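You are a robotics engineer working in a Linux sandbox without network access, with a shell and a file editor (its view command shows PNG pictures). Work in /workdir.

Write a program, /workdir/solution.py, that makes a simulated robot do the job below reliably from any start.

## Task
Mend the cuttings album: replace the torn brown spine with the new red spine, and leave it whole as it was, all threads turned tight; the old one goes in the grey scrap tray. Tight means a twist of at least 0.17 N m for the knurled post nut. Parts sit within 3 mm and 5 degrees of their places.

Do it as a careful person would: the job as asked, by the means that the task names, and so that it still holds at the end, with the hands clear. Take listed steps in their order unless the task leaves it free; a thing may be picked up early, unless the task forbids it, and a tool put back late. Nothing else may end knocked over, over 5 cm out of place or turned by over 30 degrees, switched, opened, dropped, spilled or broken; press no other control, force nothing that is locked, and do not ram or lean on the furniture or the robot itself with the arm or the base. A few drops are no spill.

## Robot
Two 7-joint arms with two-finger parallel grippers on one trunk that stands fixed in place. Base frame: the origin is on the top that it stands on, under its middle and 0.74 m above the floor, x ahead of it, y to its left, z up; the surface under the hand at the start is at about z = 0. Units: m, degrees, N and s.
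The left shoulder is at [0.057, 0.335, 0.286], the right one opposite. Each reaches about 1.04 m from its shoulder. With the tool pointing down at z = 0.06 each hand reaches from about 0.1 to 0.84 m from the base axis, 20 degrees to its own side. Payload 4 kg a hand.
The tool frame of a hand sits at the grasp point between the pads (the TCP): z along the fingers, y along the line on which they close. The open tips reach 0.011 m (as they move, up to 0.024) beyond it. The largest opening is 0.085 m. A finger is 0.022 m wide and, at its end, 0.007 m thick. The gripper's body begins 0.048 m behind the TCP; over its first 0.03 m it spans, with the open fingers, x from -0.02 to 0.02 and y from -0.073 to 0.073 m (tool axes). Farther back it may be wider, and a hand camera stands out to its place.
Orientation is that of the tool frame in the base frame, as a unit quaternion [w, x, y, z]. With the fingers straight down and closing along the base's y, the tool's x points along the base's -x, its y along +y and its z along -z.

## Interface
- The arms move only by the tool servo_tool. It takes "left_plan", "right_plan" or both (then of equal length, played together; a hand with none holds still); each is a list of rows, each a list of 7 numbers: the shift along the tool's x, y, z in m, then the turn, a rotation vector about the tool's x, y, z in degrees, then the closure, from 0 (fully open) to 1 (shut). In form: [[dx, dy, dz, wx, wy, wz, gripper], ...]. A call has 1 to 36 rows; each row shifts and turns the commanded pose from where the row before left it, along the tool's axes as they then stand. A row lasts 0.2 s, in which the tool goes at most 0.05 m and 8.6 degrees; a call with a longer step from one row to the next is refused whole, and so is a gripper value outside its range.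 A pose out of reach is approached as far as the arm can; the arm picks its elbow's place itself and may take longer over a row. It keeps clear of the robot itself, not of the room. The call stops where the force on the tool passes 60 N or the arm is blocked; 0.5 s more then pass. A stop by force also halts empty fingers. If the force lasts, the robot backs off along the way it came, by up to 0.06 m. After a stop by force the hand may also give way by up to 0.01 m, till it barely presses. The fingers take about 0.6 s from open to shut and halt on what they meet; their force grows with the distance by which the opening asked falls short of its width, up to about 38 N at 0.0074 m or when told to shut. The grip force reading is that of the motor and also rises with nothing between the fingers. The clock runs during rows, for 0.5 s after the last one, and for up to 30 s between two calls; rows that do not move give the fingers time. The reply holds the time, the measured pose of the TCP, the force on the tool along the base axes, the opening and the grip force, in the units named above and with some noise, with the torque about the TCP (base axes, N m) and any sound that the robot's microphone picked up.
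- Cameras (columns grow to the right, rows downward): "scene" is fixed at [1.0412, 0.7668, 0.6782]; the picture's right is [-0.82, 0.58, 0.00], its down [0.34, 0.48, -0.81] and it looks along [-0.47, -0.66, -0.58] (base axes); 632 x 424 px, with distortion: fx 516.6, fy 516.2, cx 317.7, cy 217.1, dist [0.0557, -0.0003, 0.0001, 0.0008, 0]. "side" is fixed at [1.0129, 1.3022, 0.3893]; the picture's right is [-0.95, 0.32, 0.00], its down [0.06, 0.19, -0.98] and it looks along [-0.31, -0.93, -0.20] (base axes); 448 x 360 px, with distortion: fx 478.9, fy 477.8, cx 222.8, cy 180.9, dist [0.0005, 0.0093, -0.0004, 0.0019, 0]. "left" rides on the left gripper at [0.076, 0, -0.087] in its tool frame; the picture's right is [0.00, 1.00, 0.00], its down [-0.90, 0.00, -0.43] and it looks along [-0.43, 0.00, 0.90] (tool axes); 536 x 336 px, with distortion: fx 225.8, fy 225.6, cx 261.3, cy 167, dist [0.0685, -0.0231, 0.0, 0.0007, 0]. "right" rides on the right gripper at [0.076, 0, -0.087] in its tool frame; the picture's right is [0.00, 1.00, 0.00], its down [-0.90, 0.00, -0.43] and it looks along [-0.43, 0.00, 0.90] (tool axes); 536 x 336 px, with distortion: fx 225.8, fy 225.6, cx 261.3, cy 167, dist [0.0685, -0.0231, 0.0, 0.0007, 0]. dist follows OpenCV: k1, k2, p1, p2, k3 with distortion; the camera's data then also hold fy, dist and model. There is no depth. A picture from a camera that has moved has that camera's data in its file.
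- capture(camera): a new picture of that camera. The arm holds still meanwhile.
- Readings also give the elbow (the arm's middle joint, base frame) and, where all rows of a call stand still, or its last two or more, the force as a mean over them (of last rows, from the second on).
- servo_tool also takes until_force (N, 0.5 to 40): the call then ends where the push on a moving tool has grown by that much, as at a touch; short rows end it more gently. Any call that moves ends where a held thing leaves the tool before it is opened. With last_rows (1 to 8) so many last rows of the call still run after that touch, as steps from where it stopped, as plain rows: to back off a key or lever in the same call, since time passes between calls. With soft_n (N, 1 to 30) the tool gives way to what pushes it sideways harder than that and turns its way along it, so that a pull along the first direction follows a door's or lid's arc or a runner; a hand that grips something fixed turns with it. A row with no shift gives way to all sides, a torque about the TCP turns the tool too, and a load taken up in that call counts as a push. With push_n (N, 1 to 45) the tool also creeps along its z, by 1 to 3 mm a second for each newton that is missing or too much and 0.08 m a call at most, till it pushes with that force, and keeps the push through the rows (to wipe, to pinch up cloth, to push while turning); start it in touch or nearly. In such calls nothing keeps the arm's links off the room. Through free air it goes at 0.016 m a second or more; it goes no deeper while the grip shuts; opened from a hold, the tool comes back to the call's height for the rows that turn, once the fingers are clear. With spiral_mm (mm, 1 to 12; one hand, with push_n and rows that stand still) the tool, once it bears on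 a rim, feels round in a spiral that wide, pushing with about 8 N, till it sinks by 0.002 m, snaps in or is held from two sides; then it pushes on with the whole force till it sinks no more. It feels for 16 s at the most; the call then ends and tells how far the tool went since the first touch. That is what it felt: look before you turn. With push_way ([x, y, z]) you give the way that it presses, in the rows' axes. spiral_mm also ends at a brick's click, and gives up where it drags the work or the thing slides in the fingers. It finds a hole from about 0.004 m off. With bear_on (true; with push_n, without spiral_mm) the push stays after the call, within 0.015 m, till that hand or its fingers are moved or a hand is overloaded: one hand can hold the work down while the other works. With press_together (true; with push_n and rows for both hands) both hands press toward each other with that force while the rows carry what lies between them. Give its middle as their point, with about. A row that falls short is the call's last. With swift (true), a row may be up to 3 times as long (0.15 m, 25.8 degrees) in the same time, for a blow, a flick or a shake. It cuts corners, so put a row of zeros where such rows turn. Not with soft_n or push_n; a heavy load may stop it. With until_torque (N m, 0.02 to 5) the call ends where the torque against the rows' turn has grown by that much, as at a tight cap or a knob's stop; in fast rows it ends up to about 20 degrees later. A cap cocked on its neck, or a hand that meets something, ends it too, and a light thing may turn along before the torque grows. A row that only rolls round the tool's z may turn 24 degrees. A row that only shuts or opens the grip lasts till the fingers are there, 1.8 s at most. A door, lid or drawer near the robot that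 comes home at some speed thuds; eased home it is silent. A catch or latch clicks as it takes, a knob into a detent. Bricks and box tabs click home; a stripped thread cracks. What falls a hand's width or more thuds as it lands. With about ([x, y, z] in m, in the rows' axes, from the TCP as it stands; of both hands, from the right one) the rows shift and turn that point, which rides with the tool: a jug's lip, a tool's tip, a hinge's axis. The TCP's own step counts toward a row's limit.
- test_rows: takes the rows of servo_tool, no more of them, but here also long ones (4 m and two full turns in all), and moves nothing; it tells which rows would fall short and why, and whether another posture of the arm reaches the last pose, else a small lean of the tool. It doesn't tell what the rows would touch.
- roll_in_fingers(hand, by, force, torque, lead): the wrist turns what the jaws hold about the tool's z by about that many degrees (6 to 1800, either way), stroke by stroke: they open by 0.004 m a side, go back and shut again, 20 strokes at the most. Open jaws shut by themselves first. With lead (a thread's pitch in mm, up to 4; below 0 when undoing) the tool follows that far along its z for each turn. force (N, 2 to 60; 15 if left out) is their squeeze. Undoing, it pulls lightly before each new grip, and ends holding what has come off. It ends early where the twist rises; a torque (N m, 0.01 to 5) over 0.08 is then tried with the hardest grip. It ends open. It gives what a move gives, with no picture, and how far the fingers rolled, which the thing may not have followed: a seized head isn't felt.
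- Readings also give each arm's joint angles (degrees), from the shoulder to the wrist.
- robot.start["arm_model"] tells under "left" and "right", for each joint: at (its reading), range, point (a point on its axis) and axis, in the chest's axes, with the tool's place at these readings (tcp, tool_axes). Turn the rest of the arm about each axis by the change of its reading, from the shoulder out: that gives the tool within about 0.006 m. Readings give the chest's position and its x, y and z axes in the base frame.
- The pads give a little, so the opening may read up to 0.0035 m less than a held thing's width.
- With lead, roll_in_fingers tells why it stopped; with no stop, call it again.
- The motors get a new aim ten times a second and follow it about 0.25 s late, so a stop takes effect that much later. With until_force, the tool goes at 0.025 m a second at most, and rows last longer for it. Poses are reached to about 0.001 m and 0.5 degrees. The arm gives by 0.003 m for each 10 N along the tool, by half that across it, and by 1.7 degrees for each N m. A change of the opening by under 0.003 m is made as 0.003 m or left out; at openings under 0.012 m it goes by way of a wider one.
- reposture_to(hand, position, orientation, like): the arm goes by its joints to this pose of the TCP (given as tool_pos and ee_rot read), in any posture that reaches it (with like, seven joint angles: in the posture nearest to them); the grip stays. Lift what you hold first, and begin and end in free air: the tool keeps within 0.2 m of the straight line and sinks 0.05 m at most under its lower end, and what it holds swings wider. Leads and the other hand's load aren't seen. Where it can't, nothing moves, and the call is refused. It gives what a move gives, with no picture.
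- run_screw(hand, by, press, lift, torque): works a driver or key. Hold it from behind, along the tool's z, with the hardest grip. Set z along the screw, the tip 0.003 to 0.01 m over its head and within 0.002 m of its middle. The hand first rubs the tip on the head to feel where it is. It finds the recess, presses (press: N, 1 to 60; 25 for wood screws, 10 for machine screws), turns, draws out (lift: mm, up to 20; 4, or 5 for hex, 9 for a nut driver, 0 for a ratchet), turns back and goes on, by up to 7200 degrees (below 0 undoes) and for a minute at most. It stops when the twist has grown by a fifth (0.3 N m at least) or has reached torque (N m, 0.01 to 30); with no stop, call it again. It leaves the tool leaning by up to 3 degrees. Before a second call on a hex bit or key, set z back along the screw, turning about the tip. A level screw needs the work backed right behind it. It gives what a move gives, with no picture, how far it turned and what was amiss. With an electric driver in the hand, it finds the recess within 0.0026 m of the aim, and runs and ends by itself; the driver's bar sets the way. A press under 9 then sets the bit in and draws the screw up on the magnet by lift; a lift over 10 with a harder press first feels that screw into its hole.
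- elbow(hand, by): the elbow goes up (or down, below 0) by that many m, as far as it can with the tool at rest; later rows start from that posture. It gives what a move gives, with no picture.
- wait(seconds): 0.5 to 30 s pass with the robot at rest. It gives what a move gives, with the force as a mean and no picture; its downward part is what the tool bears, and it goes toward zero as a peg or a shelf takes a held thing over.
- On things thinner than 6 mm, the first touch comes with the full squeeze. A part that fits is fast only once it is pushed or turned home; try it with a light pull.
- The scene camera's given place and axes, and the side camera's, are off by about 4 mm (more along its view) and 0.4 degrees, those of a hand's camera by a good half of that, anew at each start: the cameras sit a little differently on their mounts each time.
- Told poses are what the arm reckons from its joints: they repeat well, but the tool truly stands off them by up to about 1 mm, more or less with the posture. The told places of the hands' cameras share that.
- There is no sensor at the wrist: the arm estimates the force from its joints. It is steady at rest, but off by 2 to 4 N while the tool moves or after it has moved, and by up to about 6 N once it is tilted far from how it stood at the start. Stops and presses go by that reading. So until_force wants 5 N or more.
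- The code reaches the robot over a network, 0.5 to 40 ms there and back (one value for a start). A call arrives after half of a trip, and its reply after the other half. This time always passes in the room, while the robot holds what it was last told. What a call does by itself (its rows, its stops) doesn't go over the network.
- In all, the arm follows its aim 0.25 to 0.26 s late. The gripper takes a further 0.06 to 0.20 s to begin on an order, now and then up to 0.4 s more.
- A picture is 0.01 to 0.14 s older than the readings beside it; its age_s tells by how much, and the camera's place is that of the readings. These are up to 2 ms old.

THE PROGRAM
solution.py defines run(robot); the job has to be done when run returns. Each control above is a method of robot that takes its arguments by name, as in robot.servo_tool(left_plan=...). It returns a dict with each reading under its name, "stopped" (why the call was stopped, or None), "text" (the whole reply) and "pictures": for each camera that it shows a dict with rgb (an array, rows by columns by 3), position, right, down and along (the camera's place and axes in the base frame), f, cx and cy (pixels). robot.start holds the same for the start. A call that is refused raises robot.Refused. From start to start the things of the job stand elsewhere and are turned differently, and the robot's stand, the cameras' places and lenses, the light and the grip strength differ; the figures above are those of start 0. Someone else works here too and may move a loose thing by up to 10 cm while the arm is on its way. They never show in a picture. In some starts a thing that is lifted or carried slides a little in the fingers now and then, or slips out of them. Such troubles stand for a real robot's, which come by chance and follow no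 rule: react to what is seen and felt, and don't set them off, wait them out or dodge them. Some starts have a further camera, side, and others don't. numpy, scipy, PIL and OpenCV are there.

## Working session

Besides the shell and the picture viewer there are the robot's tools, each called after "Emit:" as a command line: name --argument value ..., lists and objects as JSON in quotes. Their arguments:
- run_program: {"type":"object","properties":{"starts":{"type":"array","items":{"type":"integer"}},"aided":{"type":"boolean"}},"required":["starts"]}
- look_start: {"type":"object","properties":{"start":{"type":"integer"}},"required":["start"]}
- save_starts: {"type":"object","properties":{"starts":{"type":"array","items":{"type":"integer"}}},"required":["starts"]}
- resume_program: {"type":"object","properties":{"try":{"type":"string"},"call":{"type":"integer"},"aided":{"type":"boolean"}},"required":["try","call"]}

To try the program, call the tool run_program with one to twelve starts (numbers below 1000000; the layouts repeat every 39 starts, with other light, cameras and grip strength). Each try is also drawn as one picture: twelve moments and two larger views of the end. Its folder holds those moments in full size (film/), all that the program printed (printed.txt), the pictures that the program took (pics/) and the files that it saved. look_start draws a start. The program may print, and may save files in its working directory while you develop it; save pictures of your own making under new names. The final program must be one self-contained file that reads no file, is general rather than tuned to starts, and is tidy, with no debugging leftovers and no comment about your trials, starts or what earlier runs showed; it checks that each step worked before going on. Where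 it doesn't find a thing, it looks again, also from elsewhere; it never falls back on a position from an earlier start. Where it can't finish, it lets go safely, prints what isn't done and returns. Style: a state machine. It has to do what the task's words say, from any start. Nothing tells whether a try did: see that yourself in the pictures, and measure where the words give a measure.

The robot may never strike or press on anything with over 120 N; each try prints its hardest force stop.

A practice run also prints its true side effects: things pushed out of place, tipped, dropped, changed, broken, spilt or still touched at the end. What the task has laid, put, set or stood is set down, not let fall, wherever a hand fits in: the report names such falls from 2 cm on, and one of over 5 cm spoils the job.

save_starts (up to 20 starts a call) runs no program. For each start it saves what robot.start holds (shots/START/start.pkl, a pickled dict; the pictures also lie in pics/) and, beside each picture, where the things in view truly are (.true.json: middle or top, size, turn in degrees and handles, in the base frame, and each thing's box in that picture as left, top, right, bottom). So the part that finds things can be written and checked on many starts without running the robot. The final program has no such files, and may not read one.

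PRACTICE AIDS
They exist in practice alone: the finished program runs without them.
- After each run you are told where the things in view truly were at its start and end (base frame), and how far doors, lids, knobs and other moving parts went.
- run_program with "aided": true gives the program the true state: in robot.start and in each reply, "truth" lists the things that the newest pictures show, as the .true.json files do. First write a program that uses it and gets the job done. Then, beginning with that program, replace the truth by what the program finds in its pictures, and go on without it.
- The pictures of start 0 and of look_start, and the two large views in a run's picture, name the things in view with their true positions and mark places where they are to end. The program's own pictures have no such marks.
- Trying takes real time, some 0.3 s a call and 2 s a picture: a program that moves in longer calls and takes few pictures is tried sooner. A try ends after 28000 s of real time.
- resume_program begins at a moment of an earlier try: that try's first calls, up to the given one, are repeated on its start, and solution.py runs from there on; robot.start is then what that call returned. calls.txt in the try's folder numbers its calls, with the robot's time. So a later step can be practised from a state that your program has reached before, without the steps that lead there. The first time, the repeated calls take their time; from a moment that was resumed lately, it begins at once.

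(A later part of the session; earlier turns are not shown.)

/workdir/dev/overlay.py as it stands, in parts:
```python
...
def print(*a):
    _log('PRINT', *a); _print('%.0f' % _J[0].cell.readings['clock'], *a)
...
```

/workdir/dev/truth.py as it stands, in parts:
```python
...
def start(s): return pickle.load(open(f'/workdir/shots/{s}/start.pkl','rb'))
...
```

```bash
cd /workdir; python3 - <<'E'
import pickle,numpy as np,glob,re
for s in range(39):
    S=pickle.load(open(f'/workdir/shots/{s}/start.pkl','rb'))
    print(s,*[(np.round(S[k+'_joint angles']).astype(int).tolist(),np.round(S[k+'_tool_pos'],2).tolist()) for k in('left','right')])
print(S['arm_model']['left']['range'],S['arm_model']['right']['range'])
for d in sorted(glob.glob('/workdir/runs/01[567]*')):
    J={'l':[],'r':[]}
    for l in open(d+'/moves.txt'):
        m=re.search(r'^(\d+) \S+ \S+ (\w) .*J \[([^\]]*)\]',l); J[m[2]].append([int(m[1])]+[int(x) for x in m[3].split()])
    print(d[-11:],*['%s J1 %d..%d J2 %d..%d J3 %d..%d'%(k,*[f(np.array(v)[:,j]) for j in(1,2,3) for f in(min,max)]) for k,v in J.items()])
E
```

```text
0 ([-31, 28, -62, 87, 25, 80, 147], [0.48, 0.26, 0.3]) ([0, 21, -38, 88, 13, 76, 141], [0.44, -0.14, 0.3])
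1 ([-3, 19, -40, 85, 12, 81, 143], [0.43, 0.15, 0.33]) ([-19, 31, -52, 88, 24, 74, 144], [0.5, -0.22, 0.25])
2 ([-22, 27, -54, 84, 22, 80, 147], [0.49, 0.24, 0.3]) ([-38, 33, -60, 91, 30, 73, 153], [0.5, -0.34, 0.24])
3 ([25, 12, -17, 89, 4, 80, 138], [0.37, 0.09, 0.33]) ([118, -42, 78, 102, 41, 89, 135], [0.42, -0.34, 0.29])
4 ([-35, 29, -66, 90, 27, 79, 146], [0.47, 0.27, 0.29]) ([-10, 18, -45, 89, 13, 78, 143], [0.43, -0.17, 0.32])
5 ([33, 29, 56, 84, -24, 79, -156], [0.52, 0.34, 0.28]) ([21, 27, -21, 82, 10, 73, 138], [0.46, -0.06, 0.26])
6 ([-39, 28, -82, 100, 28, 77, 132], [0.4, 0.23, 0.28]) ([2, 23, -38, 90, 15, 72, 138], [0.44, -0.13, 0.27])
7 ([-3, 20, -39, 90, 13, 74, 141], [0.43, 0.15, 0.29]) ([-28, 33, -66, 87, 30, 80, 140], [0.49, -0.24, 0.28])
8 ([-3, 23, -40, 95, 16, 68, 139], [0.43, 0.15, 0.25]) ([-40, 40, -84, 91, 40, 85, 133], [0.47, -0.28, 0.28])
9 ([-27, 23, -68, 91, 21, 81, 136], [0.42, 0.19, 0.32]) ([0, 19, -37, 83, 11, 82, 143], [0.44, -0.14, 0.33])
10 ([-53, 30, -97, 101, 30, 84, 131], [0.38, 0.26, 0.32]) ([2, 22, -36, 91, 14, 71, 139], [0.44, -0.13, 0.27])
11 ([-28, 33, -68, 85, 31, 82, 139], [0.49, 0.24, 0.29]) ([-22, 25, -51, 82, 19, 82, 151], [0.48, -0.25, 0.32])
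12 ([-39, 26, -67, 90, 24, 80, 150], [0.46, 0.29, 0.31]) ([-19, 35, -53, 82, 28, 76, 144], [0.53, -0.23, 0.25])
13 ([-16, 28, -48, 84, 21, 77, 147], [0.5, 0.22, 0.28]) ([-14, 21, -49, 97, 16, 70, 141], [0.42, -0.18, 0.26])
14 ([20, 36, -21, 54, 12, 91, 143], [0.54, 0.06, 0.33]) ([27, 16, 60, 86, -14, 86, -147], [0.44, -0.45, 0.35])
15 ([3, 24, -36, 92, 14, 69, 139], [0.44, 0.13, 0.25]) ([-35, 38, -80, 86, 37, 87, 135], [0.48, -0.26, 0.3])
16 ([-4, 15, -33, 94, 9, 74, 149], [0.42, 0.18, 0.3]) ([-10, 19, -45, 91, 14, 75, 142], [0.43, -0.17, 0.3])
17 ([4, 18, -32, 79, 9, 85, 144], [0.44, 0.14, 0.35]) ([-19, 17, -55, 86, 14, 84, 144], [0.42, -0.19, 0.35])
18 ([49, 20, 7, 89, -2, 72, 138], [0.38, 0.02, 0.27]) ([-44, 37, -86, 91, 37, 87, 137], [0.46, -0.29, 0.3])
19 ([-38, 40, -71, 87, 38, 80, 144], [0.51, 0.31, 0.25]) ([38, 16, -6, 83, 2, 81, 136], [0.37, -0.04, 0.33])
20 ([9, 25, -31, 88, 13, 71, 138], [0.45, 0.1, 0.26]) ([-12, 21, -48, 97, 17, 69, 140], [0.43, -0.18, 0.26])
21 ([-13, 27, -44, 82, 19, 79, 149], [0.5, 0.21, 0.3]) ([-28, 37, -69, 88, 35, 79, 136], [0.49, -0.23, 0.26])
22 ([18, 34, 59, 85, -29, 78, -138], [0.52, 0.46, 0.25]) ([45, 24, -3, 86, 1, 71, 132], [0.38, 0.01, 0.26])
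23 ([22, 26, -19, 80, 8, 76, 139], [0.46, 0.06, 0.28]) ([-44, 34, -84, 87, 34, 89, 141], [0.46, -0.3, 0.33])
24 ([-16, 24, -40, 88, 16, 74, 154], [0.48, 0.25, 0.28]) ([10, 24, -30, 86, 12, 74, 138], [0.45, -0.1, 0.27])
25 ([-130, -43, -72, 102, -41, 93, -119], [0.4, 0.37, 0.29]) ([49, 27, -1, 82, 0, 72, 130], [0.37, 0.04, 0.25])
26 ([30, 27, 52, 83, -21, 80, -158], [0.52, 0.35, 0.29]) ([-11, 19, -46, 94, 14, 73, 142], [0.43, -0.17, 0.29])
27 ([-10, 14, -37, 97, 9, 71, 150], [0.41, 0.2, 0.29]) ([-18, 19, -57, 85, 16, 85, 141], [0.42, -0.18, 0.35])
28 ([-14, 11, -38, 95, 7, 77, 155], [0.41, 0.22, 0.32]) ([8, 24, -33, 84, 13, 77, 138], [0.45, -0.1, 0.29])
29 ([3, 17, -32, 81, 9, 84, 145], [0.44, 0.15, 0.35]) ([-36, 31, -74, 84, 29, 87, 144], [0.47, -0.27, 0.33])
30 ([7, 23, -31, 90, 12, 70, 140], [0.44, 0.12, 0.26]) ([-45, 31, -82, 85, 31, 91, 144], [0.45, -0.3, 0.35])
31 ([14, 22, -25, 80, 9, 79, 141], [0.45, 0.1, 0.31]) ([-46, 38, -88, 91, 38, 87, 137], [0.45, -0.3, 0.3])
32 ([-4, 12, -32, 87, 7, 82, 152], [0.42, 0.19, 0.34]) ([-33, 29, -70, 80, 27, 89, 145], [0.48, -0.26, 0.34])
33 ([4, 14, -26, 84, 6, 83, 150], [0.43, 0.17, 0.35]) ([-38, 39, -79, 94, 39, 80, 134], [0.47, -0.27, 0.26])
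34 ([7, 21, -33, 82, 12, 80, 140], [0.44, 0.12, 0.32]) ([-21, 32, -61, 81, 28, 83, 140], [0.5, -0.21, 0.3])
35 ([25, 13, -19, 85, 4, 82, 136], [0.37, 0.07, 0.34]) ([-39, 30, -76, 84, 30, 88, 144], [0.47, -0.28, 0.33])
36 ([13, 18, -21, 80, 6, 83, 146], [0.44, 0.13, 0.34]) ([-32, 28, -67, 79, 25, 90, 147], [0.48, -0.26, 0.35])
37 ([13, 25, -26, 88, 12, 70, 139], [0.45, 0.1, 0.25]) ([-43, 40, -82, 98, 40, 79, 134], [0.46, -0.29, 0.25])
38 ([6, 28, -46, 72, 20, 88, 131], [0.45, 0.07, 0.34]) ([-47, 43, -89, 98, 43, 83, 132], [0.45, -0.31, 0.26])
[[-175.0, 175.0], [-126.0, 126.0], [-175.0, 175.0], [2.0, 145.0], [-175.0, 175.0], [-117.0, 117.0], [-175.0, 175.0]] [[-175.0, 175.0], [-126.0, 126.0], [-175.0, 175.0], [2.0, 145.0], [-175.0, 175.0], [-117.0, 117.0], [-175.0, 175.0]]
015_start39 l J1 -41..51 J2 4..69 J3 -47..44 r J1 -4..52 J2 -10..57 J3 -40..31
015_start41 l J1 -34..54 J2 3..62 J3 -49..41 r J1 16..48 J2 -9..62 J3 -27..40
015_start43 l J1 -38..54 J2 3..65 J3 -49..47 r J1 -3..60 J2 -10..61 J3 -34..30
015_start44 l J1 -44..56 J2 3..59 J3 -91..53 r J1 7..61 J2 -11..56 J3 -33..28
015_start48 l J1 -35..60 J2 3..64 J3 -52..50 r J1 -13..72 J2 -11..78 J3 -50..30
015_start50 l J1 -37..40 J2 4..69 J3 -36..35 r J1 -27..44 J2 -10..71 J3 -60..38
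015_start57 l J1 -24..46 J2 -1..72 J3 -19..25 r J1 -41..47 J2 -10..69 J3 -76..35
015_start61 l J1 -14..176 J2 -46..63 J3 -16..129 r J1 41..100 J2 -14..67 J3 -60..40
015_start64 l J1 -31..31 J2 -4..59 J3 -48..30 r J1 34..114 J2 -13..61 J3 -51..38
015_start65 l J1 -40..54 J2 5..64 J3 -70..36 r J1 -5..43 J2 -10..66 J3 -41..14
015_start69 l J1 -24..47 J2 5..86 J3 -57..32 r J1 -20..110 J2 -24..63 J3 -36..79
015_start71 l J1 -30..42 J2 3..69 J3 -39..32 r J1 -28..44 J2 -11..72 J3 -64..43
016_start40 l J1 -36..52 J2 4..66 J3 -51..51 r J1 -33..53 J2 -10..62 J3 -70..40
016_start42 l J1 -24..48 J2 5..62 J3 -31..31 r J1 -48..57 J2 -9..62 J3 -80..35
016_start46 l J1 -28..56 J2 3..60 J3 -54..55 r J1 -28..62 J2 -10..55 J3 -60..34
016_start47 l J1 -40..49 J2 4..70 J3 -40..37 r J1 -23..50 J2 -10..65 J3 -59..39
016_start49 l J1 -36..55 J2 5..60 J3 -67..52 r J1 -3..64 J2 -10..61 J3 -36..32
016_start51 l J1 -32..50 J2 5..64 J3 -73..44 r J1 -7..52 J2 -10..59 J3 -42..26
016_start52 l J1 -32..44 J2 5..72 J3 -57..42 r J1 -15..50 J2 -12..71 J3 -41..38
016_start53 l J1 -25..60 J2 4..63 J3 -39..32 r J1 -14..48 J2 -9..53 J3 -56..54
016_start54 l J1 -35..63 J2 2..60 J3 -54..48 r J1 -31..64 J2 -12..50 J3 -68..44
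016_start55 l J1 -41..49 J2 5..62 J3 -44..40 r J1 -11..52 J2 -10..70 J3 -30..32
016_start56 l J1 -27..52 J2 4..63 J3 -39..34 r J1 -16..54 J2 -10..56 J3 -44..34
016_start58 l J1 -22..62 J2 4..58 J3 -58..62 r J1 14..68 J2 -12..52 J3 -26..36
017_start59 l J1 -37..49 J2 3..66 J3 -36..42 r J1 -16..50 J2 -12..62 J3 -51..36
017_start60 l J1 -39..51 J2 4..67 J3 -48..45 r J1 -24..51 J2 -12..62 J3 -57..41
017_start62 l J1 -22..25 J2 5..39 J3 -18..8 r J1 62..176 J2 -65..-12 J3 40..119
017_start63 l J1 120..176 J2 -74..-5 J3 79..151 r J1 28..49 J2 -10..60 J3 -18..27
017_start66 l J1 100..176 J2 -77..-1 J3 72..153 r J1 1..55 J2 -12..53 J3 -35..32
017_start67 l J1 -25..52 J2 2..67 J3 -39..44 r J1 3..42 J2 -10..63 J3 -33..17
017_start68 l J1 -38..61 J2 4..65 J3 -40..43 r J1 -28..64 J2 -10..55 J3 -60..49
017_start70 l J1 -20..51 J2 5..63 J3 -24..35 r J1 -35..47 J2 -11..62 J3 -71..34
017_start72 l J1 -35..56 J2 4..55 J3 -37..44 r J1 -18..59 J2 -12..59 J3 -52..35
017_start73 l J1 -38..48 J2 4..66 J3 -40..41 r J1 -24..50 J2 -11..67 J3 -57..35
```

```bash
cd /workdir; ls; ls dev; wc -l src/*.py; cat src/a_geom.py src/b_arm.py
```

```text
__pycache__
bak
dev
pics
runs
shots
solution.py
src
start0
tmp
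base.py
bundle.py
cal2.py
cal3.py
co.py
col.py
dbg.py
drop.py
e1.py
e2.py
e3.py
e4.py
e5.py
e6.py
e7.py
e8.py
e9.py
ed.py
ev.py
ev2.py
eva.py
inh.py
kin.py
lib.py
mk.sh
mock.py
old_arm.py
overlay.py
reach.py
red.py
rr.py
sum.py
tents.py
tr.py
truth.py
v1.py
   80 src/a_geom.py
  198 src/b_arm.py
  102 src/c_view.py
  104 src/d_shape.py
  157 src/e_fit.py
  240 src/f_things.py
  263 src/g_hands.py
  170 src/h_job.py
 1314 total
"""Mend the cuttings album: swap the torn brown spine for the new red one."""
import collections
import enum
import itertools

import cv2
import numpy as np
from scipy.spatial.transform import Rotation

X, Y, Z = np.eye(3)


# ---------------------------------------------------------------- geometry

def turn(vector):
    """Rotation matrix of a rotation vector in degrees."""
    return cv2.Rodrigues(np.radians(np.asarray(vector, float)))[0]


def turn_of(matrix):
    """Rotation vector, in degrees, of a rotation matrix."""
    return Rotation.from_matrix(matrix).as_rotvec(degrees=True)


def frame(position=(0, 0, 0), rotation=np.eye(3)):
    pose = np.eye(4)
    pose[:3, :3], pose[:3, 3] = rotation, position
    return pose


def shift(x=0.0, y=0.0, z=0.0):
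    return frame((x, y, z))


def spin(axis, degrees):
    return frame(rotation=turn(axis * degrees))


def inverse(pose):
    return frame(-pose[:3, :3].T @ pose[:3, 3], pose[:3, :3].T)


def apply(pose, points):
    return np.asarray(points, float) @ pose[:3, :3].T + pose[:3, 3]


def heading(pose):
    return np.degrees(np.arctan2(pose[1, 0], pose[0, 0]))


def tilt(pose):
    return np.degrees(np.arccos(np.clip(pose[2, 2], -1, 1)))


def wrap(degrees):
    return (degrees + 180.0) % 360.0 - 180.0


def gap(a, b):
    """Distance in m and angle in degrees between two poses."""
    return np.linalg.norm(a[:3, 3] - b[:3, 3]), np.linalg.norm(turn_of(a[:3, :3].T @ b[:3, :3]))


def at_height(pose, z):
    return shift(z=z - pose[2, 3]) @ pose


def swivelled(pose, degrees):
    """The pose turned on the spot about the vertical."""
    return frame(pose[:3, 3], turn(degrees * Z) @ pose[:3, :3])


def unit(vector):
    return vector / np.linalg.norm(vector, axis=-1, keepdims=True)


class Trouble(Exception):
    """A step did not go as planned."""


# ---------------------------------------------------------------- arms

FULL_OPENING = 0.085
FINGERS_DOWN = frame(rotation=np.diag([-1.0, 1.0, -1.0]))
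WRIST, CAMERA = np.array([0, 0, -0.3095]), np.array([0.076, 0, -0.087])
LONGEST, SHORTEST = 0.724, 0.27  # workable distances from shoulder to wrist
HIGH = 0.33  # tool height that clears everything on the table
IDLE = {"left": (0.36, 0.50, HIGH), "right": (0.30, -0.28, HIGH)}  # a wall stands close on the right


def tip_reach(opening):
    """How far the finger tips stand beyond the TCP at this opening."""
    return float(np.interp(opening, [0, .015, .025, .033, .044, .055, .07, .085],
                           [.0243, .0245, .0241, .0234, .0222, .0203, .0165, .0111]))


def path_between(a, b, yaw, step):
    """Poses on the straight way from a to b, turning by yaw about the vertical."""
    bend = turn_of(a[:3, :3].T @ turn(-yaw * Z) @ b[:3, :3])
    way = b[:3, 3] - a[:3, 3]
    count = int(max(np.linalg.norm(way) / step, (abs(yaw) + np.linalg.norm(bend)) / 7.5)) + 1
    return [frame(a[:3, 3] + way * t, turn(yaw * t * Z) @ a[:3, :3] @ turn(bend * t))
            for t in np.arange(1, count + 1) / count]


class Arm:
    """One arm with its camera, moved by absolute poses of its tool."""

    def __init__(self, cell, side):
        self.cell, self.side = cell, side
        start = cell.readings
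        chest = frame(start["chest position"], np.array(start["chest axes"]).T)
        model = start["arm_model"][side]
        joints = apply(chest, model["point"])
        self.sense = np.sign(np.dot(model["axis"][6], model["tool_axes"][2]))
        self.shoulder = np.r_[joints[0, :2], joints[1, 2]]
        self.other_base = self.shoulder[:2] * [1, -1]
        view = View(start["pictures"][side])
        self.lever, self.wood = (view.told[:3, 3] - self.pose[:3, 3]) @ view.told[:3, :3], view.wood
        self.mount, self.asked, self.load = np.eye(4), FULL_OPENING, None

    def reading(self, name):
        return self.cell.readings[f"{self.side}_{name}"]

    @property
    def pose(self):
        w, x, y, z = self.reading("ee_rot")
        return frame(self.reading("tool_pos"), Rotation.from_quat([x, y, z, w]).as_matrix())

    @property
    def opening(self):
        return self.reading("grip_width")

    @property
    def holding(self):
        return self.load is not None and self.opening > self.load.shape.width - 0.006

    def look(self):
        view = View(self.cell.picture(self.side), self.mount, self.wood)
        view.told[:3, 3] = self.pose[:3, 3] + view.told[:3, :3] @ self.lever
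        return view.hide(self.pose, finger_hulls(self.opening))

    def azimuth(self, pose):
        x, y, _ = apply(pose, WRIST) - self.shoulder
        return np.degrees(np.arctan2(y, x))

    def twist(self, pose):
        """The angle of the last joint with the tool at this pose and the elbow up."""
        return wrap(self.azimuth(pose) - heading(pose))

    def upright(self, position, twist):
        pose = shift(*position) @ FINGERS_DOWN
        return pose @ spin(Z, twist - self.twist(pose))

    def nearer(self, pose):
        """The pose, drawn in towards the shoulder as far as is needed to reach it."""
        way = apply(pose, WRIST) - self.shoulder
        return shift(*way[:2] * min(0.0, np.sqrt(LONGEST ** 2 - way[2] ** 2) / np.hypot(*way[:2]) - 1)) @ pose

    def strain(self, pose):
        """How awkward a pose is: nothing where it is easy, tens where it is out of reach."""
        stretch, twist = np.linalg.norm(apply(pose, WRIST) - self.shoulder), abs(self.twist(pose))
        hand = apply(pose, [0 * Z, CAMERA, WRIST])[:, :2]
        excess = [40 * (stretch - 0.70), 2000 * (stretch - LONGEST), 40 * (0.32 - stretch), 2000 * (SHORTEST - stretch),
                  (twist - 120) / 20, twist - 155, *60 * (0.17 - np.linalg.norm(hand - self.other_base, axis=1)),
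                  *60 * (0.12 - np.linalg.norm(hand, axis=1))]
        return np.maximum(excess, 0).sum()

    def play(self, poses, **options):
        """Run through poses. Only a guarded move may end early; returns whether it did."""
        for first in range(0, len(poses), 36):
            leg, rows = [self.pose, *poses[first:first + 36]], []
            for a, b in zip(leg, leg[1:]):
                change = inverse(a) @ b
                rows.append([*change[:3, 3], *turn_of(change[:3, :3]), 1 - self.asked / FULL_OPENING])
            stopped = self.cell.call("servo_tool", **{f"{self.side}_plan": np.round(rows, 6).tolist()}, **options)["stopped"]
            if self.load and not self.holding:
                raise Trouble(f"the {self.load.name} slipped out of the fingers")
            if stopped and options:
                return True
            if stopped or gap(self.pose, leg[-1])[0] > 0.02:
                raise Trouble(f"the {self.side} arm did not get through: {stopped or 'it fell short'}")
        return False

    def move(self, goal, step=0.04, **options):
        return self.play(path_between(self.pose, goal, wrap(heading(goal) - heading(self.pose)), step), **options)

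    def settle(self, goal):
        """Move to a pose and correct until the readings agree with it."""
        for _ in range(4):
            distance, angle = gap(self.pose, goal)
            if distance < 0.0003 and angle < 0.12:
                return
            self.move(goal, 0.02)
        if gap(self.pose, goal)[0] > 0.003:
            raise Trouble(f"the {self.side} arm does not reach")

    def feel(self, goal, force=6.0):
        """Move gently until something resists; returns how far above the goal the tool stands."""
        self.move(goal, 0.002, until_force=force)
        return self.pose[2, 3] - goal[2, 3]

    @property
    def wound(self):
        """The present twist, counted on beyond half a turn."""
        joint = self.sense * self.reading("joint angles")[6]
        return joint + wrap(self.twist(self.pose) - joint)

    def raise_elbow(self):
        """Turning the tool swings the elbow out to the side; bring it back over the arm's line."""
        line = unit(apply(self.pose, WRIST) - self.shoulder)
        side, elbow = unit(np.cross(Z, line)), self.reading("elbow") - self.shoulder
        if abs(elbow @ side) > max(0.04, 0.3 * elbow @ np.cross(line, side)) and abs(self.wound) < 165:
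            self.cell.call("elbow", hand=self.side, by=0.3)

    def swing(self, goal):
        """Move through free air, turning the way round that the wrist allows."""
        distance, angle = gap(self.pose, goal)
        if distance > 0.001 or angle > 0.5:
            yaw = wrap(self.azimuth(goal) - self.azimuth(self.pose)) + self.wound - self.twist(goal)
            poses = [self.nearer(pose) for pose in path_between(self.pose, goal, yaw, 0.035)]
            for leg in np.array_split(poses, int(abs(yaw) / 42) + 1):
                self.play(leg)
                self.raise_elbow()

    def travel(self, goal, level=0.0):
        """Up, across and down, round the other arm's base and with most of the turn left to the end."""
        level = max(level, self.pose[2, 3], goal[2, 3])
        first, last = (self.nearer(at_height(pose, level)) for pose in (self.pose, goal))
        if level > self.pose[2, 3] + 0.002:
            self.move(first)
        if abs(self.wound) > 150:
            first = swivelled(first, self.wound - np.clip(self.wound, -140, 140))
            self.swing(first)
        start, way = first[:2, 3], last[:2, 3] - first[:2, 3]
        if np.linalg.norm(way) > 0.15:
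            via = start + np.clip((self.other_base - start) @ way / (way @ way), 0.3, 0.7) * way - self.other_base
            detour = max(1.0, 0.19 / np.linalg.norm(via))
            if detour > 1 or abs(wrap(heading(last) - heading(first))) > 30 or self.strain(last) > 1 or self.strain(first) > 1:
                via = shift(*self.other_base + via * detour - start) @ first
                self.swing(swivelled(via, self.azimuth(via) - self.azimuth(first)))
        self.swing(last)
        self.swing(goal)

    def grip(self, opening):
        if abs(opening - self.asked) > 0.001:
            self.asked = min(opening, FULL_OPENING)
            self.play([self.pose])

    def roll(self, degrees, **options):
        """Turn what is between the fingers; returns how far they rolled and why they stopped."""
        reply = self.cell.call("roll_in_fingers", hand=self.side, by=degrees, **options)
        self.asked = self.opening
        return reply["fingers rolled"], reply["stopped"] or ""

    def park(self):
        self.travel(self.upright(IDLE[self.side], np.clip(self.wound, -120, 120)))


class Cell:
    """The robot with its latest readings."""

    def __init__(self, robot):
        self.robot, self.readings = robot, dict(robot.start)
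        self.arms = [Arm(self, side) for side in ("left", "right")]

    def call(self, name, **arguments):
        try:
            reply = getattr(self.robot, name)(**arguments)
        except self.robot.Refused as refusal:
            raise Trouble(f"{name} was refused: {refusal}") from refusal
        self.readings.update({key: value for key, value in reply.items() if key.startswith(("left_", "right_", "clock"))})
        return reply

    def picture(self, camera):
        return self.call("capture", camera=camera)["pictures"][camera]
```

```bash
cd /workdir; cat src/c_view.py src/d_shape.py src/e_fit.py
```

```text
# ---------------------------------------------------------------- pictures

def ramp(value, zero, one):
    return np.clip((value - zero) / (one - zero), 0, 1)


def tones(rgb):
    """Each pixel's warmth, yellowness and brightness, on logarithmic scales."""
    red, green, blue = np.moveaxis(np.log(cv2.GaussianBlur(rgb, (0, 0), 0.7) + 8), -1, 0)
    return np.array([red - green, green - blue, green])


def wood_tone(rgb):
    """The tones of the table's wood, in a picture that shows plenty of it."""
    warm, yellow, level = all_tones = tones(rgb)
    wood = (warm > 0.06) & (warm < 0.4) & (yellow > 0.1) & (yellow < 0.65) & (level > 4.3) & (rgb[..., 0] < 250)
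    if wood.mean() < 0.03:
        return np.array([0.2, 0.33, 5.0])
    wood &= np.abs(warm - np.percentile(warm[wood], 70)) < 0.07  # paper in warm light is less warm than this
    wood &= level >= np.percentile(level[wood], 40)
    return np.median(all_tones[:, wood], 1) - [0.01, 0.02, 0]


def materials(rgb, wood):
    """How well each pixel fits each material, judged against the tones of the table's wood."""
    warm, yellow, level = tones(rgb) - wood[:, None, None]
    colourless = ramp(warm, -0.03, -0.08) * ramp(warm, -0.34, -0.27)
    glare = ramp(rgb[..., 0], 244, 252)  # with red clipped, only the yellowness tells brass from paper
    maps = {
        "green": ramp(warm, -0.22, -0.32) * ramp(yellow, -0.2, -0.05),
        "pale": np.maximum(colourless * ramp(yellow, 0.2, 0.05) * ramp(level, -1.2, -0.8), glare * ramp(yellow, -0.11, -0.17)),
        "grey": np.maximum(colourless * ramp(yellow, -0.1, -0.2) * ramp(level, 0.0, -0.3), ramp(level, -1.7, -2.1)),
        "brass": np.maximum(ramp(warm - 0.33 * yellow, -0.025, -0.07) * ramp(warm, -0.14, -0.08) * ramp(yellow, -0.1, 0.0)
                            * ramp(level, -1.7, -1.3), glare * ramp(warm, -0.03, -0.08) * ramp(yellow, -0.1, -0.04)),
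        "brown": ramp(warm - 0.2 * yellow, 0.04, 0.08) * ramp(warm - yellow, 0.35, 0.2) * ramp(level, -1.9, -1.5),
        "red": ramp(warm - yellow, 0.3, 0.5) * ramp(warm, 0.1, 0.25),
    }
    maps["cover"] = np.maximum(maps["green"], ramp(level, -0.6, -0.9) * ramp(warm, 0.0, -0.08))
    return {name: value.astype(np.float32) for name, value in maps.items()}


def finger_hulls(opening):
    """Corner points of the two fingers, their links and the palm, in the tool frame."""
    half, tip = opening / 2, tip_reach(opening)
    pad = [(half, tip), (half + 0.008, tip), (half, tip - 0.04), (half + 0.012, tip - 0.04)]
    link = [(half, tip - 0.038), (half + 0.013, tip - 0.034), (half + 0.036, tip - 0.05), (0.07, -0.065),
            (min(half, 0.024), -0.065)]
    palm = list(itertools.product((0, 0.03), (-0.056, -0.065)))
    return [[(x, side * y, z) for y, z in outline for x in (-width, width)]
            for outline, width in ((pad, 0.0115), (link, 0.015), (palm, 0.02)) for side in (1, -1)]


class View:
    """One picture with its camera; mount corrects the camera's told place, and wood its colour cast."""

    def __init__(self, picture, mount=np.eye(4), wood=None):
        self.rgb = np.asarray(picture["rgb"], np.float32)
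        axes = np.c_[picture["right"], picture["down"], picture["along"]]
        self.told, self.mount = frame(picture["position"], turn(turn_of(axes))), mount
        self.focal = np.array([picture["f"], picture.get("fy", picture["f"])])
        self.centre = np.array([picture["cx"], picture["cy"]]) - 0.5
        self.dist = np.asarray(picture.get("dist", np.zeros(5)), float)
        self.size = np.array(self.rgb.shape[1::-1])
        self.hidden = np.zeros(self.rgb.shape[:2], np.uint8)
        self.wood = wood_tone(self.rgb) if wood is None else wood
        self.materials = materials(self.rgb, self.wood)

    @property
    def pose(self):
        return self.told @ self.mount

    def hide(self, pose, hulls):
        for hull in hulls:
            outline = cv2.convexHull(self.project(apply(pose, hull)).round().astype(np.int32))
            cv2.fillConvexPoly(self.hidden, outline, 1)
            cv2.polylines(self.hidden, [outline], True, 1, 5)
        return self

    def project(self, points):
        """Pixels of base-frame points; those behind the camera land far outside."""
        local = apply(inverse(self.pose), points)
        depth = np.maximum(local[..., 2], 1e-3)
        x, y = local[..., 0] / depth, local[..., 1] / depth
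        r2 = np.minimum(x * x + y * y, 2.5)
        k1, k2, p1, p2, k3 = self.dist
        scale = 1 + r2 * (k1 + r2 * (k2 + r2 * k3))
        bent = np.stack([x * scale + 2 * p1 * x * y + p2 * (r2 + 2 * x * x),
                         y * scale + 2 * p2 * x * y + p1 * (r2 + 2 * y * y)], -1)
        return np.where(local[..., 2:] > 0.005, bent * self.focal + self.centre, -1e4)

    def shows(self, pixels, border=2):
        inside = np.all((pixels >= border) & (pixels <= self.size - 1 - border), -1)
        column, row = np.moveaxis(np.clip(pixels, 0, self.size - 1).round().astype(int), -1, 0)
        return inside & (self.hidden[row, column] == 0)

    def sample(self, pixels, material=None):
        """Colours, or the fit to a material, at a two-dimensional array of pixels."""
        grid = np.clip(pixels, -10, 2000).astype(np.float32)
        return cv2.remap(self.materials[material] if material else self.rgb, grid[..., 0], grid[..., 1],
                         cv2.INTER_LINEAR, borderMode=cv2.BORDER_REPLICATE)


# ---------------------------------------------------------------- shapes

POST_X, POST_TOP, COVER_TOP = 0.075, 0.060, 0.032


class Shape:
    """Points on the edges of a thing, and the boxes that it fills, in its own frame.

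    x runs along the spine and y towards the album's fore-edge. The origin of a part is on its top face
    between the holes; that of the album and the tray is on the table. blur is how many pixels an edge may be off.
    """

    def __init__(self, material, length, width, middle=0.0, thickness=0.0, height=None, blur=1):
        self.material, self.length, self.width, self.middle = material, length, width, middle
        self.thickness, self.height, self.blur = thickness, height or thickness, blur
        self.points, self.tangents, self.outward = (np.zeros((0, 3)) for _ in range(3))
        self.faces, self.inside, self.kinds, self.boxes = np.zeros((0, 2, 3)), np.zeros(0, "U8"), np.zeros(0, "U8"), []

    def add(self, points, tangents, outward, faces=(0, 0), material=None, kind="side"):
        """Edge points. With two faces an edge counts on the outline only, without them wherever it shows."""
        def each(value):
            return np.broadcast_to(value, np.shape(points))
        self.points = np.r_[self.points, points]
        self.tangents = np.r_[self.tangents, each(tangents)]
        self.outward = np.r_[self.outward, each(outward)]
        self.faces = np.r_[self.faces, np.stack([each(face) for face in faces], 1)]
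        self.inside = np.r_[self.inside, [material or self.material] * len(points)]
        self.kinds = np.r_[self.kinds, [kind] * len(points)]
        return self

    def line(self, a, b, outward, spacing=0.003, **options):
        a, b = np.array(a, float), np.array(b, float)
        count = int(np.ceil(np.linalg.norm(b - a) / spacing))
        return self.add(a + np.outer((np.arange(count) + 0.5) / count, b - a), unit(b - a), outward, **options)

    def prism(self, section, length):
        """The outline of a (y, z) section, given counter-clockwise, drawn out along x."""
        section = np.c_[np.zeros(len(section)), section]
        for before, corner, after in zip(np.roll(section, 1, 0), section, np.roll(section, -1, 0)):
            first, second = unit(np.cross(corner - before, X)), unit(np.cross(after - corner, X))
            if np.cross(first, second)[0] > 0:
                self.line(corner - X * length / 2, corner + X * length / 2, first + second, faces=(first, second))
            for end in (X, -X):
                self.line(corner + end * length / 2, after + end * length / 2, second + end, 0.002,
                          faces=(second, end), kind="across")
        return self

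    def slab(self, length, y, z):
        self.boxes.append(((-length / 2, y[0], z[0]), (length / 2, y[1], z[1])))
        return self.prism([(y[0], z[0]), (y[1], z[0]), (y[1], z[1]), (y[0], z[1])], length)

    def ring(self, centre, radius, count, face=None):
        """The rim of a face, or without one the rim of a hole."""
        angles = np.linspace(0, 2 * np.pi, count, endpoint=False)
        radial = np.c_[np.cos(angles), np.sin(angles), np.zeros(count)]
        points, tangents = centre + radius * radial, np.cross(Z, radial)
        if face is None:
            return self.add(points, tangents, -radial, kind="hole")
        return self.add(points, tangents, radial + face, faces=(radial, face))

    def post_holes(self):
        for side in (1, -1):
            self.ring(X * side * POST_X, 0.0036, 20)
        return self

    def patch(self, x, y, z, material):
        for end, sign in zip((0, 1), (-1, 1)):
            self.line((x[0], y[end], z), (x[1], y[end], z), sign * Y, 0.002, material=material)
            self.line((x[end], y[0], z), (x[end], y[1], z), sign * X, 0.002, material=material, kind="across")
        return self


def flat_part(material, length, width, thickness):
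    return Shape(material, length, width, 0, thickness).slab(length, (-width / 2, width / 2), (-thickness, 0)).post_holes()


def spine_part(material):
    shape = Shape(material, 0.24, 0.044, -0.002, 0.008, 0.034).post_holes()
    shape.prism([(-0.024, -0.034), (-0.020, -0.034), (-0.020, -0.008), (0.020, -0.008), (0.020, 0), (-0.024, 0)], 0.24)
    shape.boxes = [((-0.12, -0.024, -0.008), (0.12, 0.020, 0)), ((-0.12, -0.024, -0.034), (0.12, -0.020, 0))]
    if material == "red":
        for x, side in itertools.product((0.053, -0.053), (1, -1)):
            shape.line((x + side * 0.0013, -0.021, 0), (x + side * 0.0013, 0.017, 0), -side * X, 0.002, kind="across")
    return shape


def album_block():
    """Two boards with the leaves between them, and the label."""
    shape = Shape("cover", 0.24, 0.13, 0.086).patch((-0.0503, 0.0503), (0.0607, 0.1112), COVER_TOP, "pale")
    for board in ((0.001, 0.003), (0.029, 0.0312)):
        shape.slab(0.2397, (-0.019, 0.1508), board)
    shape.boxes.append(((-0.118, -0.019, 0), (0.118, 0.149, 0.03)))
    return shape


ALBUM = album_block()
TRAY = Shape("grey", 0.29, 0.095, blur=3).slab(0.287, (-0.046, 0.046), (0.003, 0.03))
NUT = Shape("brass", 0.025, 0.025, 0, 0.01).ring(-0.0013 * Z, 0.0121, 48, Z).ring(-0.0092 * Z, 0.0121, 48, -Z)
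NUT.ring(0, 0.0034, 20).boxes.append(((-0.011, -0.011, -0.01), (0.011, 0.011, 0)))
BAR = flat_part("brass", 0.21, 0.018, 0.008)
STRIP = flat_part("pale", 0.22, 0.026, 0.006)
BROWN_SPINE, RED_SPINE = spine_part("brown"), spine_part("red")


# ---------------------------------------------------------------- measuring

def behind(points, eye, shape, pose):
    """Which points the boxes of a shape hide from the eye."""
    start, ends = apply(inverse(pose), eye), apply(inverse(pose), points)
    hidden = np.zeros(len(points), bool)
    for low, high in shape.boxes:
        cuts = (np.array([low, high])[:, None] + [[[2e-4]], [[-2e-4]]] - start) / (ends - start + 1e-12)
        enter, leave = cuts.min(0).max(1), cuts.max(0).min(1)
        hidden |= (enter < leave) & (enter < 1) & (leave > 0)
    return hidden


class Trace:
    """The edges of a shape that a view should show, and how strongly it shows one beside each."""

    def __init__(self, view, shape, pose, reach, others=()):
        eye, rotation = view.pose[:3, 3], pose[:3, :3]
        points = apply(pose, shape.points)
        facing = np.einsum("nfk,nk->nf", shape.faces @ rotation.T, eye - points)
        keep = (facing.prod(1) <= 0) & view.shows(view.project(points), 4)
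        for other, where in [(shape, pose), *others]:
            keep[keep] = ~behind(points[keep], eye, other, where)
        self.points, self.kinds = points[keep], shape.kinds[keep]
        self.pixels = view.project(self.points)
        slopes = np.stack([view.project(self.points + 1e-4 * axis) - self.pixels for axis in np.eye(3)], -1) / 1e-4
        along, out = (np.einsum("nik,nk->ni", slopes, way[keep] @ rotation.T) for way in (shape.tangents, shape.outward))
        self.normals = unit(along[:, ::-1] * [1, -1] + 1e-9)
        self.normals *= np.where((self.normals * out).sum(1) < 0, -1, 1)[:, None]
        self.gradient = np.einsum("ni,nik->nk", self.normals, slopes)
        self.offsets = np.arange(-2 * reach, 2 * reach + 1) / 2
        self.strength = self.profile(view, shape.inside[keep]) if keep.any() else np.zeros((0, len(self.offsets)))

    def profile(self, view, inside):
        steps = np.arange(2 * self.offsets[0] - 4, 2 * self.offsets[-1] + 5) / 2
        grid = self.pixels[:, None] + steps[:, None] * self.normals[:, None]
        aside = (self.normals[:, ::-1] * [1, -1])[:, None]
        colour = sum(view.sample(grid + side * aside) for side in (-1, 0, 1)) / 3
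        inner, outer = colour[:, 2:-6], colour[:, 6:-2]
        self.contrast = np.linalg.norm(outer - inner, axis=-1)
        fit = np.zeros(grid.shape[:2])
        for material in set(inside):
            fit[inside == material] = view.sample(grid[inside == material], material)
        relative = self.contrast / (0.5 * np.linalg.norm(outer + inner, axis=-1) + 60)
        gate = (0.1 + 0.9 * fit[:, :-8]) * (1 - 0.5 * fit[:, 8:]) * view.shows(grid[:, 4:-4])
        return np.tanh(relative / 0.2) * gate

    def nearest(self):
        """Offset in pixels and strength of the likeliest edge beside each point."""
        left, middle, right = self.contrast[:, :-2], self.contrast[:, 1:-1], self.contrast[:, 2:]
        score = self.strength[:, 1:-1] * (middle >= left) * (middle > right)
        best = np.argmax(score * np.exp(-(self.offsets[1:-1] / self.offsets[-1]) ** 2), 1)
        left, middle, right, score = (value[np.arange(len(best)), best] for value in (left, middle, right, score))
        fraction = 0.25 * (right - left) / np.maximum(2 * middle - left - right, 1e-6)
        return self.offsets[best + 1] + np.clip(fraction, -0.25, 0.25), score


def support(views, shape, pose, others=()):
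    """The share of the shape's edges that the views bear out; sides, cross edges and holes count alike."""
    traces = [Trace(view, shape, pose, shape.blur, others) for view in views]
    found = np.concatenate([ramp(trace.strength[:, 1:-1].max(1), 0.1, 0.4) for trace in traces])
    kinds = np.concatenate([trace.kinds for trace in traces])
    groups = [found[kinds == kind] for kind in set(shape.kinds)]
    weights = [min(1.0, len(group) / 15) for group in groups]
    return sum(weight * group.mean() for weight, group in zip(weights, groups) if weight) / max(sum(weights), 1.5)


def nudge(change):
    return frame(change[:3], turn(np.degrees(change[3:6])))


def in_radians(spread):
    return np.r_[spread[:3], np.radians(spread[3:])]


def fit_edges(views, shape, guess, spread, reaches, others=(), mount_spread=None):
    """The pose near a guess at which the shape's edges lie on those in the views.

    spread is the doubt about the guess: m along, then degrees about, the shape's axes.
    With mount_spread the views' common camera mount is corrected too.
    """
    doubt = np.r_[in_radians(spread), in_radians(mount_spread or [0] * 6)]
    state, pose, mount = np.zeros(12), guess, views[0].mount
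    for reach in reaches:
        rows, misses, weights = [], [], []
        for view in views:
            trace = Trace(view, shape, pose, reach, others)
            if len(trace.points):
                blocks = []
                for body, sign in ((pose, 1), (view.pose, -1)):
                    push = sign * trace.gradient @ body[:3, :3]
                    blocks += [push, np.cross(apply(inverse(body), trace.points), push)]
                miss, weight = trace.nearest()
                rows.append(np.hstack(blocks) * doubt)
                misses.append(miss)
                weights.append(weight)
        if not rows:
            break
        rows, misses, weights = np.vstack(rows), np.concatenate(misses), np.concatenate(weights)
        step = np.zeros(12)
        for scale in np.geomspace(reach, max(0.5, reach / 6), 6):
            weight = weights / (1 + ((misses - rows @ step) / scale) ** 2) ** 2 / max(1.0, scale) ** 2 / 2
            step = np.linalg.solve((rows.T * weight) @ rows + np.eye(12), (rows.T * weight) @ misses - state)
        state += step
        pose = guess @ nudge(state[:6] * doubt[:6])
        if mount_spread:
            for view in views:
                view.mount = mount @ nudge(state[6:] * doubt[6:])
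    return pose


def measure(views, shape, guess, spread, slide=0.0, others=(), reach=12):
    """Fit a shape near a guess, trying places up to slide along its length; returns the pose and its score."""
    pose = fit_edges(views, shape, guess, spread, [reach, reach * 2 // 3, 4], others)
    if slide:
        places = [pose @ shift(x) for x in sorted(np.arange(-slide, slide + 1e-6, 0.001), key=abs)]
        pose = max(places, key=lambda place: support(views, shape, place, others))
    pose = fit_edges(views, shape, pose, spread, [4, 3, 2, 2], others)
    return pose, support(views, shape, pose, others)


def patches(views, shape, material, height, middle, radius, count):
    """Level poses, best first, at which the shape's footprint stands out in its colour."""
    cell = max(shape.width / 14, radius / 150, 0.001)
    cell = min(cell, 0.005)
    half = int((radius + shape.length / 2) / cell) + 8
    steps = np.arange(-half, half + 1) * cell
    ground = np.stack([*np.meshgrid(middle[0] + steps, middle[1] + steps), np.full((len(steps),) * 2, height)], -1)
    evidence = np.zeros((len(steps), len(steps), 2), np.float32)
    for view in views:
        pixels = view.project(ground)
        evidence += view.shows(pixels)[..., None] * np.dstack([view.sample(pixels, material), np.ones(pixels.shape[:2])])
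    evidence /= np.maximum(evidence[..., 1:], 1)
    inner = (np.array([shape.length, shape.width]) / cell).astype(int) | 1
    outer = inner + 2 * max(3, int(min(0.4 * shape.width, 0.03) / cell))
    beyond = np.hypot(*np.meshgrid(steps, steps)) > radius
    found = []
    for yaw in np.arange(0, 180, 3.0) if shape.length > shape.width else [0.0]:
        turned = cv2.warpAffine(evidence, cv2.getRotationMatrix2D((half, half), yaw, 1), evidence.shape[:2])
        within, whole = (cv2.boxFilter(turned, -1, tuple(size.tolist()), normalize=False) for size in (inner, outer))
        around = whole - within
        score = (within[..., 0] / np.maximum(within[..., 1], 0.8 * inner.prod())
                 - 0.7 * around[..., 0] / np.maximum(around[..., 1], 0.3 * (outer.prod() - inner.prod())))
        score[beyond] = -1
        for _ in range(count):
            row, column = np.unravel_index(score.argmax(), score.shape)
            found.append((score[row, column], shift(*middle[:2], height) @ spin(Z, yaw) @ shift(steps[column], steps[row])))
            cv2.rectangle(score, (column, row) - inner // 2, (column, row) + inner // 2, -1, -1)
    best = []
    for score, pose in sorted(found, key=lambda entry: -entry[0]):
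        if score > 0.15 and len(best) < count and all(
                np.any(np.abs(apply(inverse(other), pose[:3, 3])[:2]) > np.array([shape.length, shape.width]) * 0.6)
                for other in best):
            best.append(pose)
    return best
```

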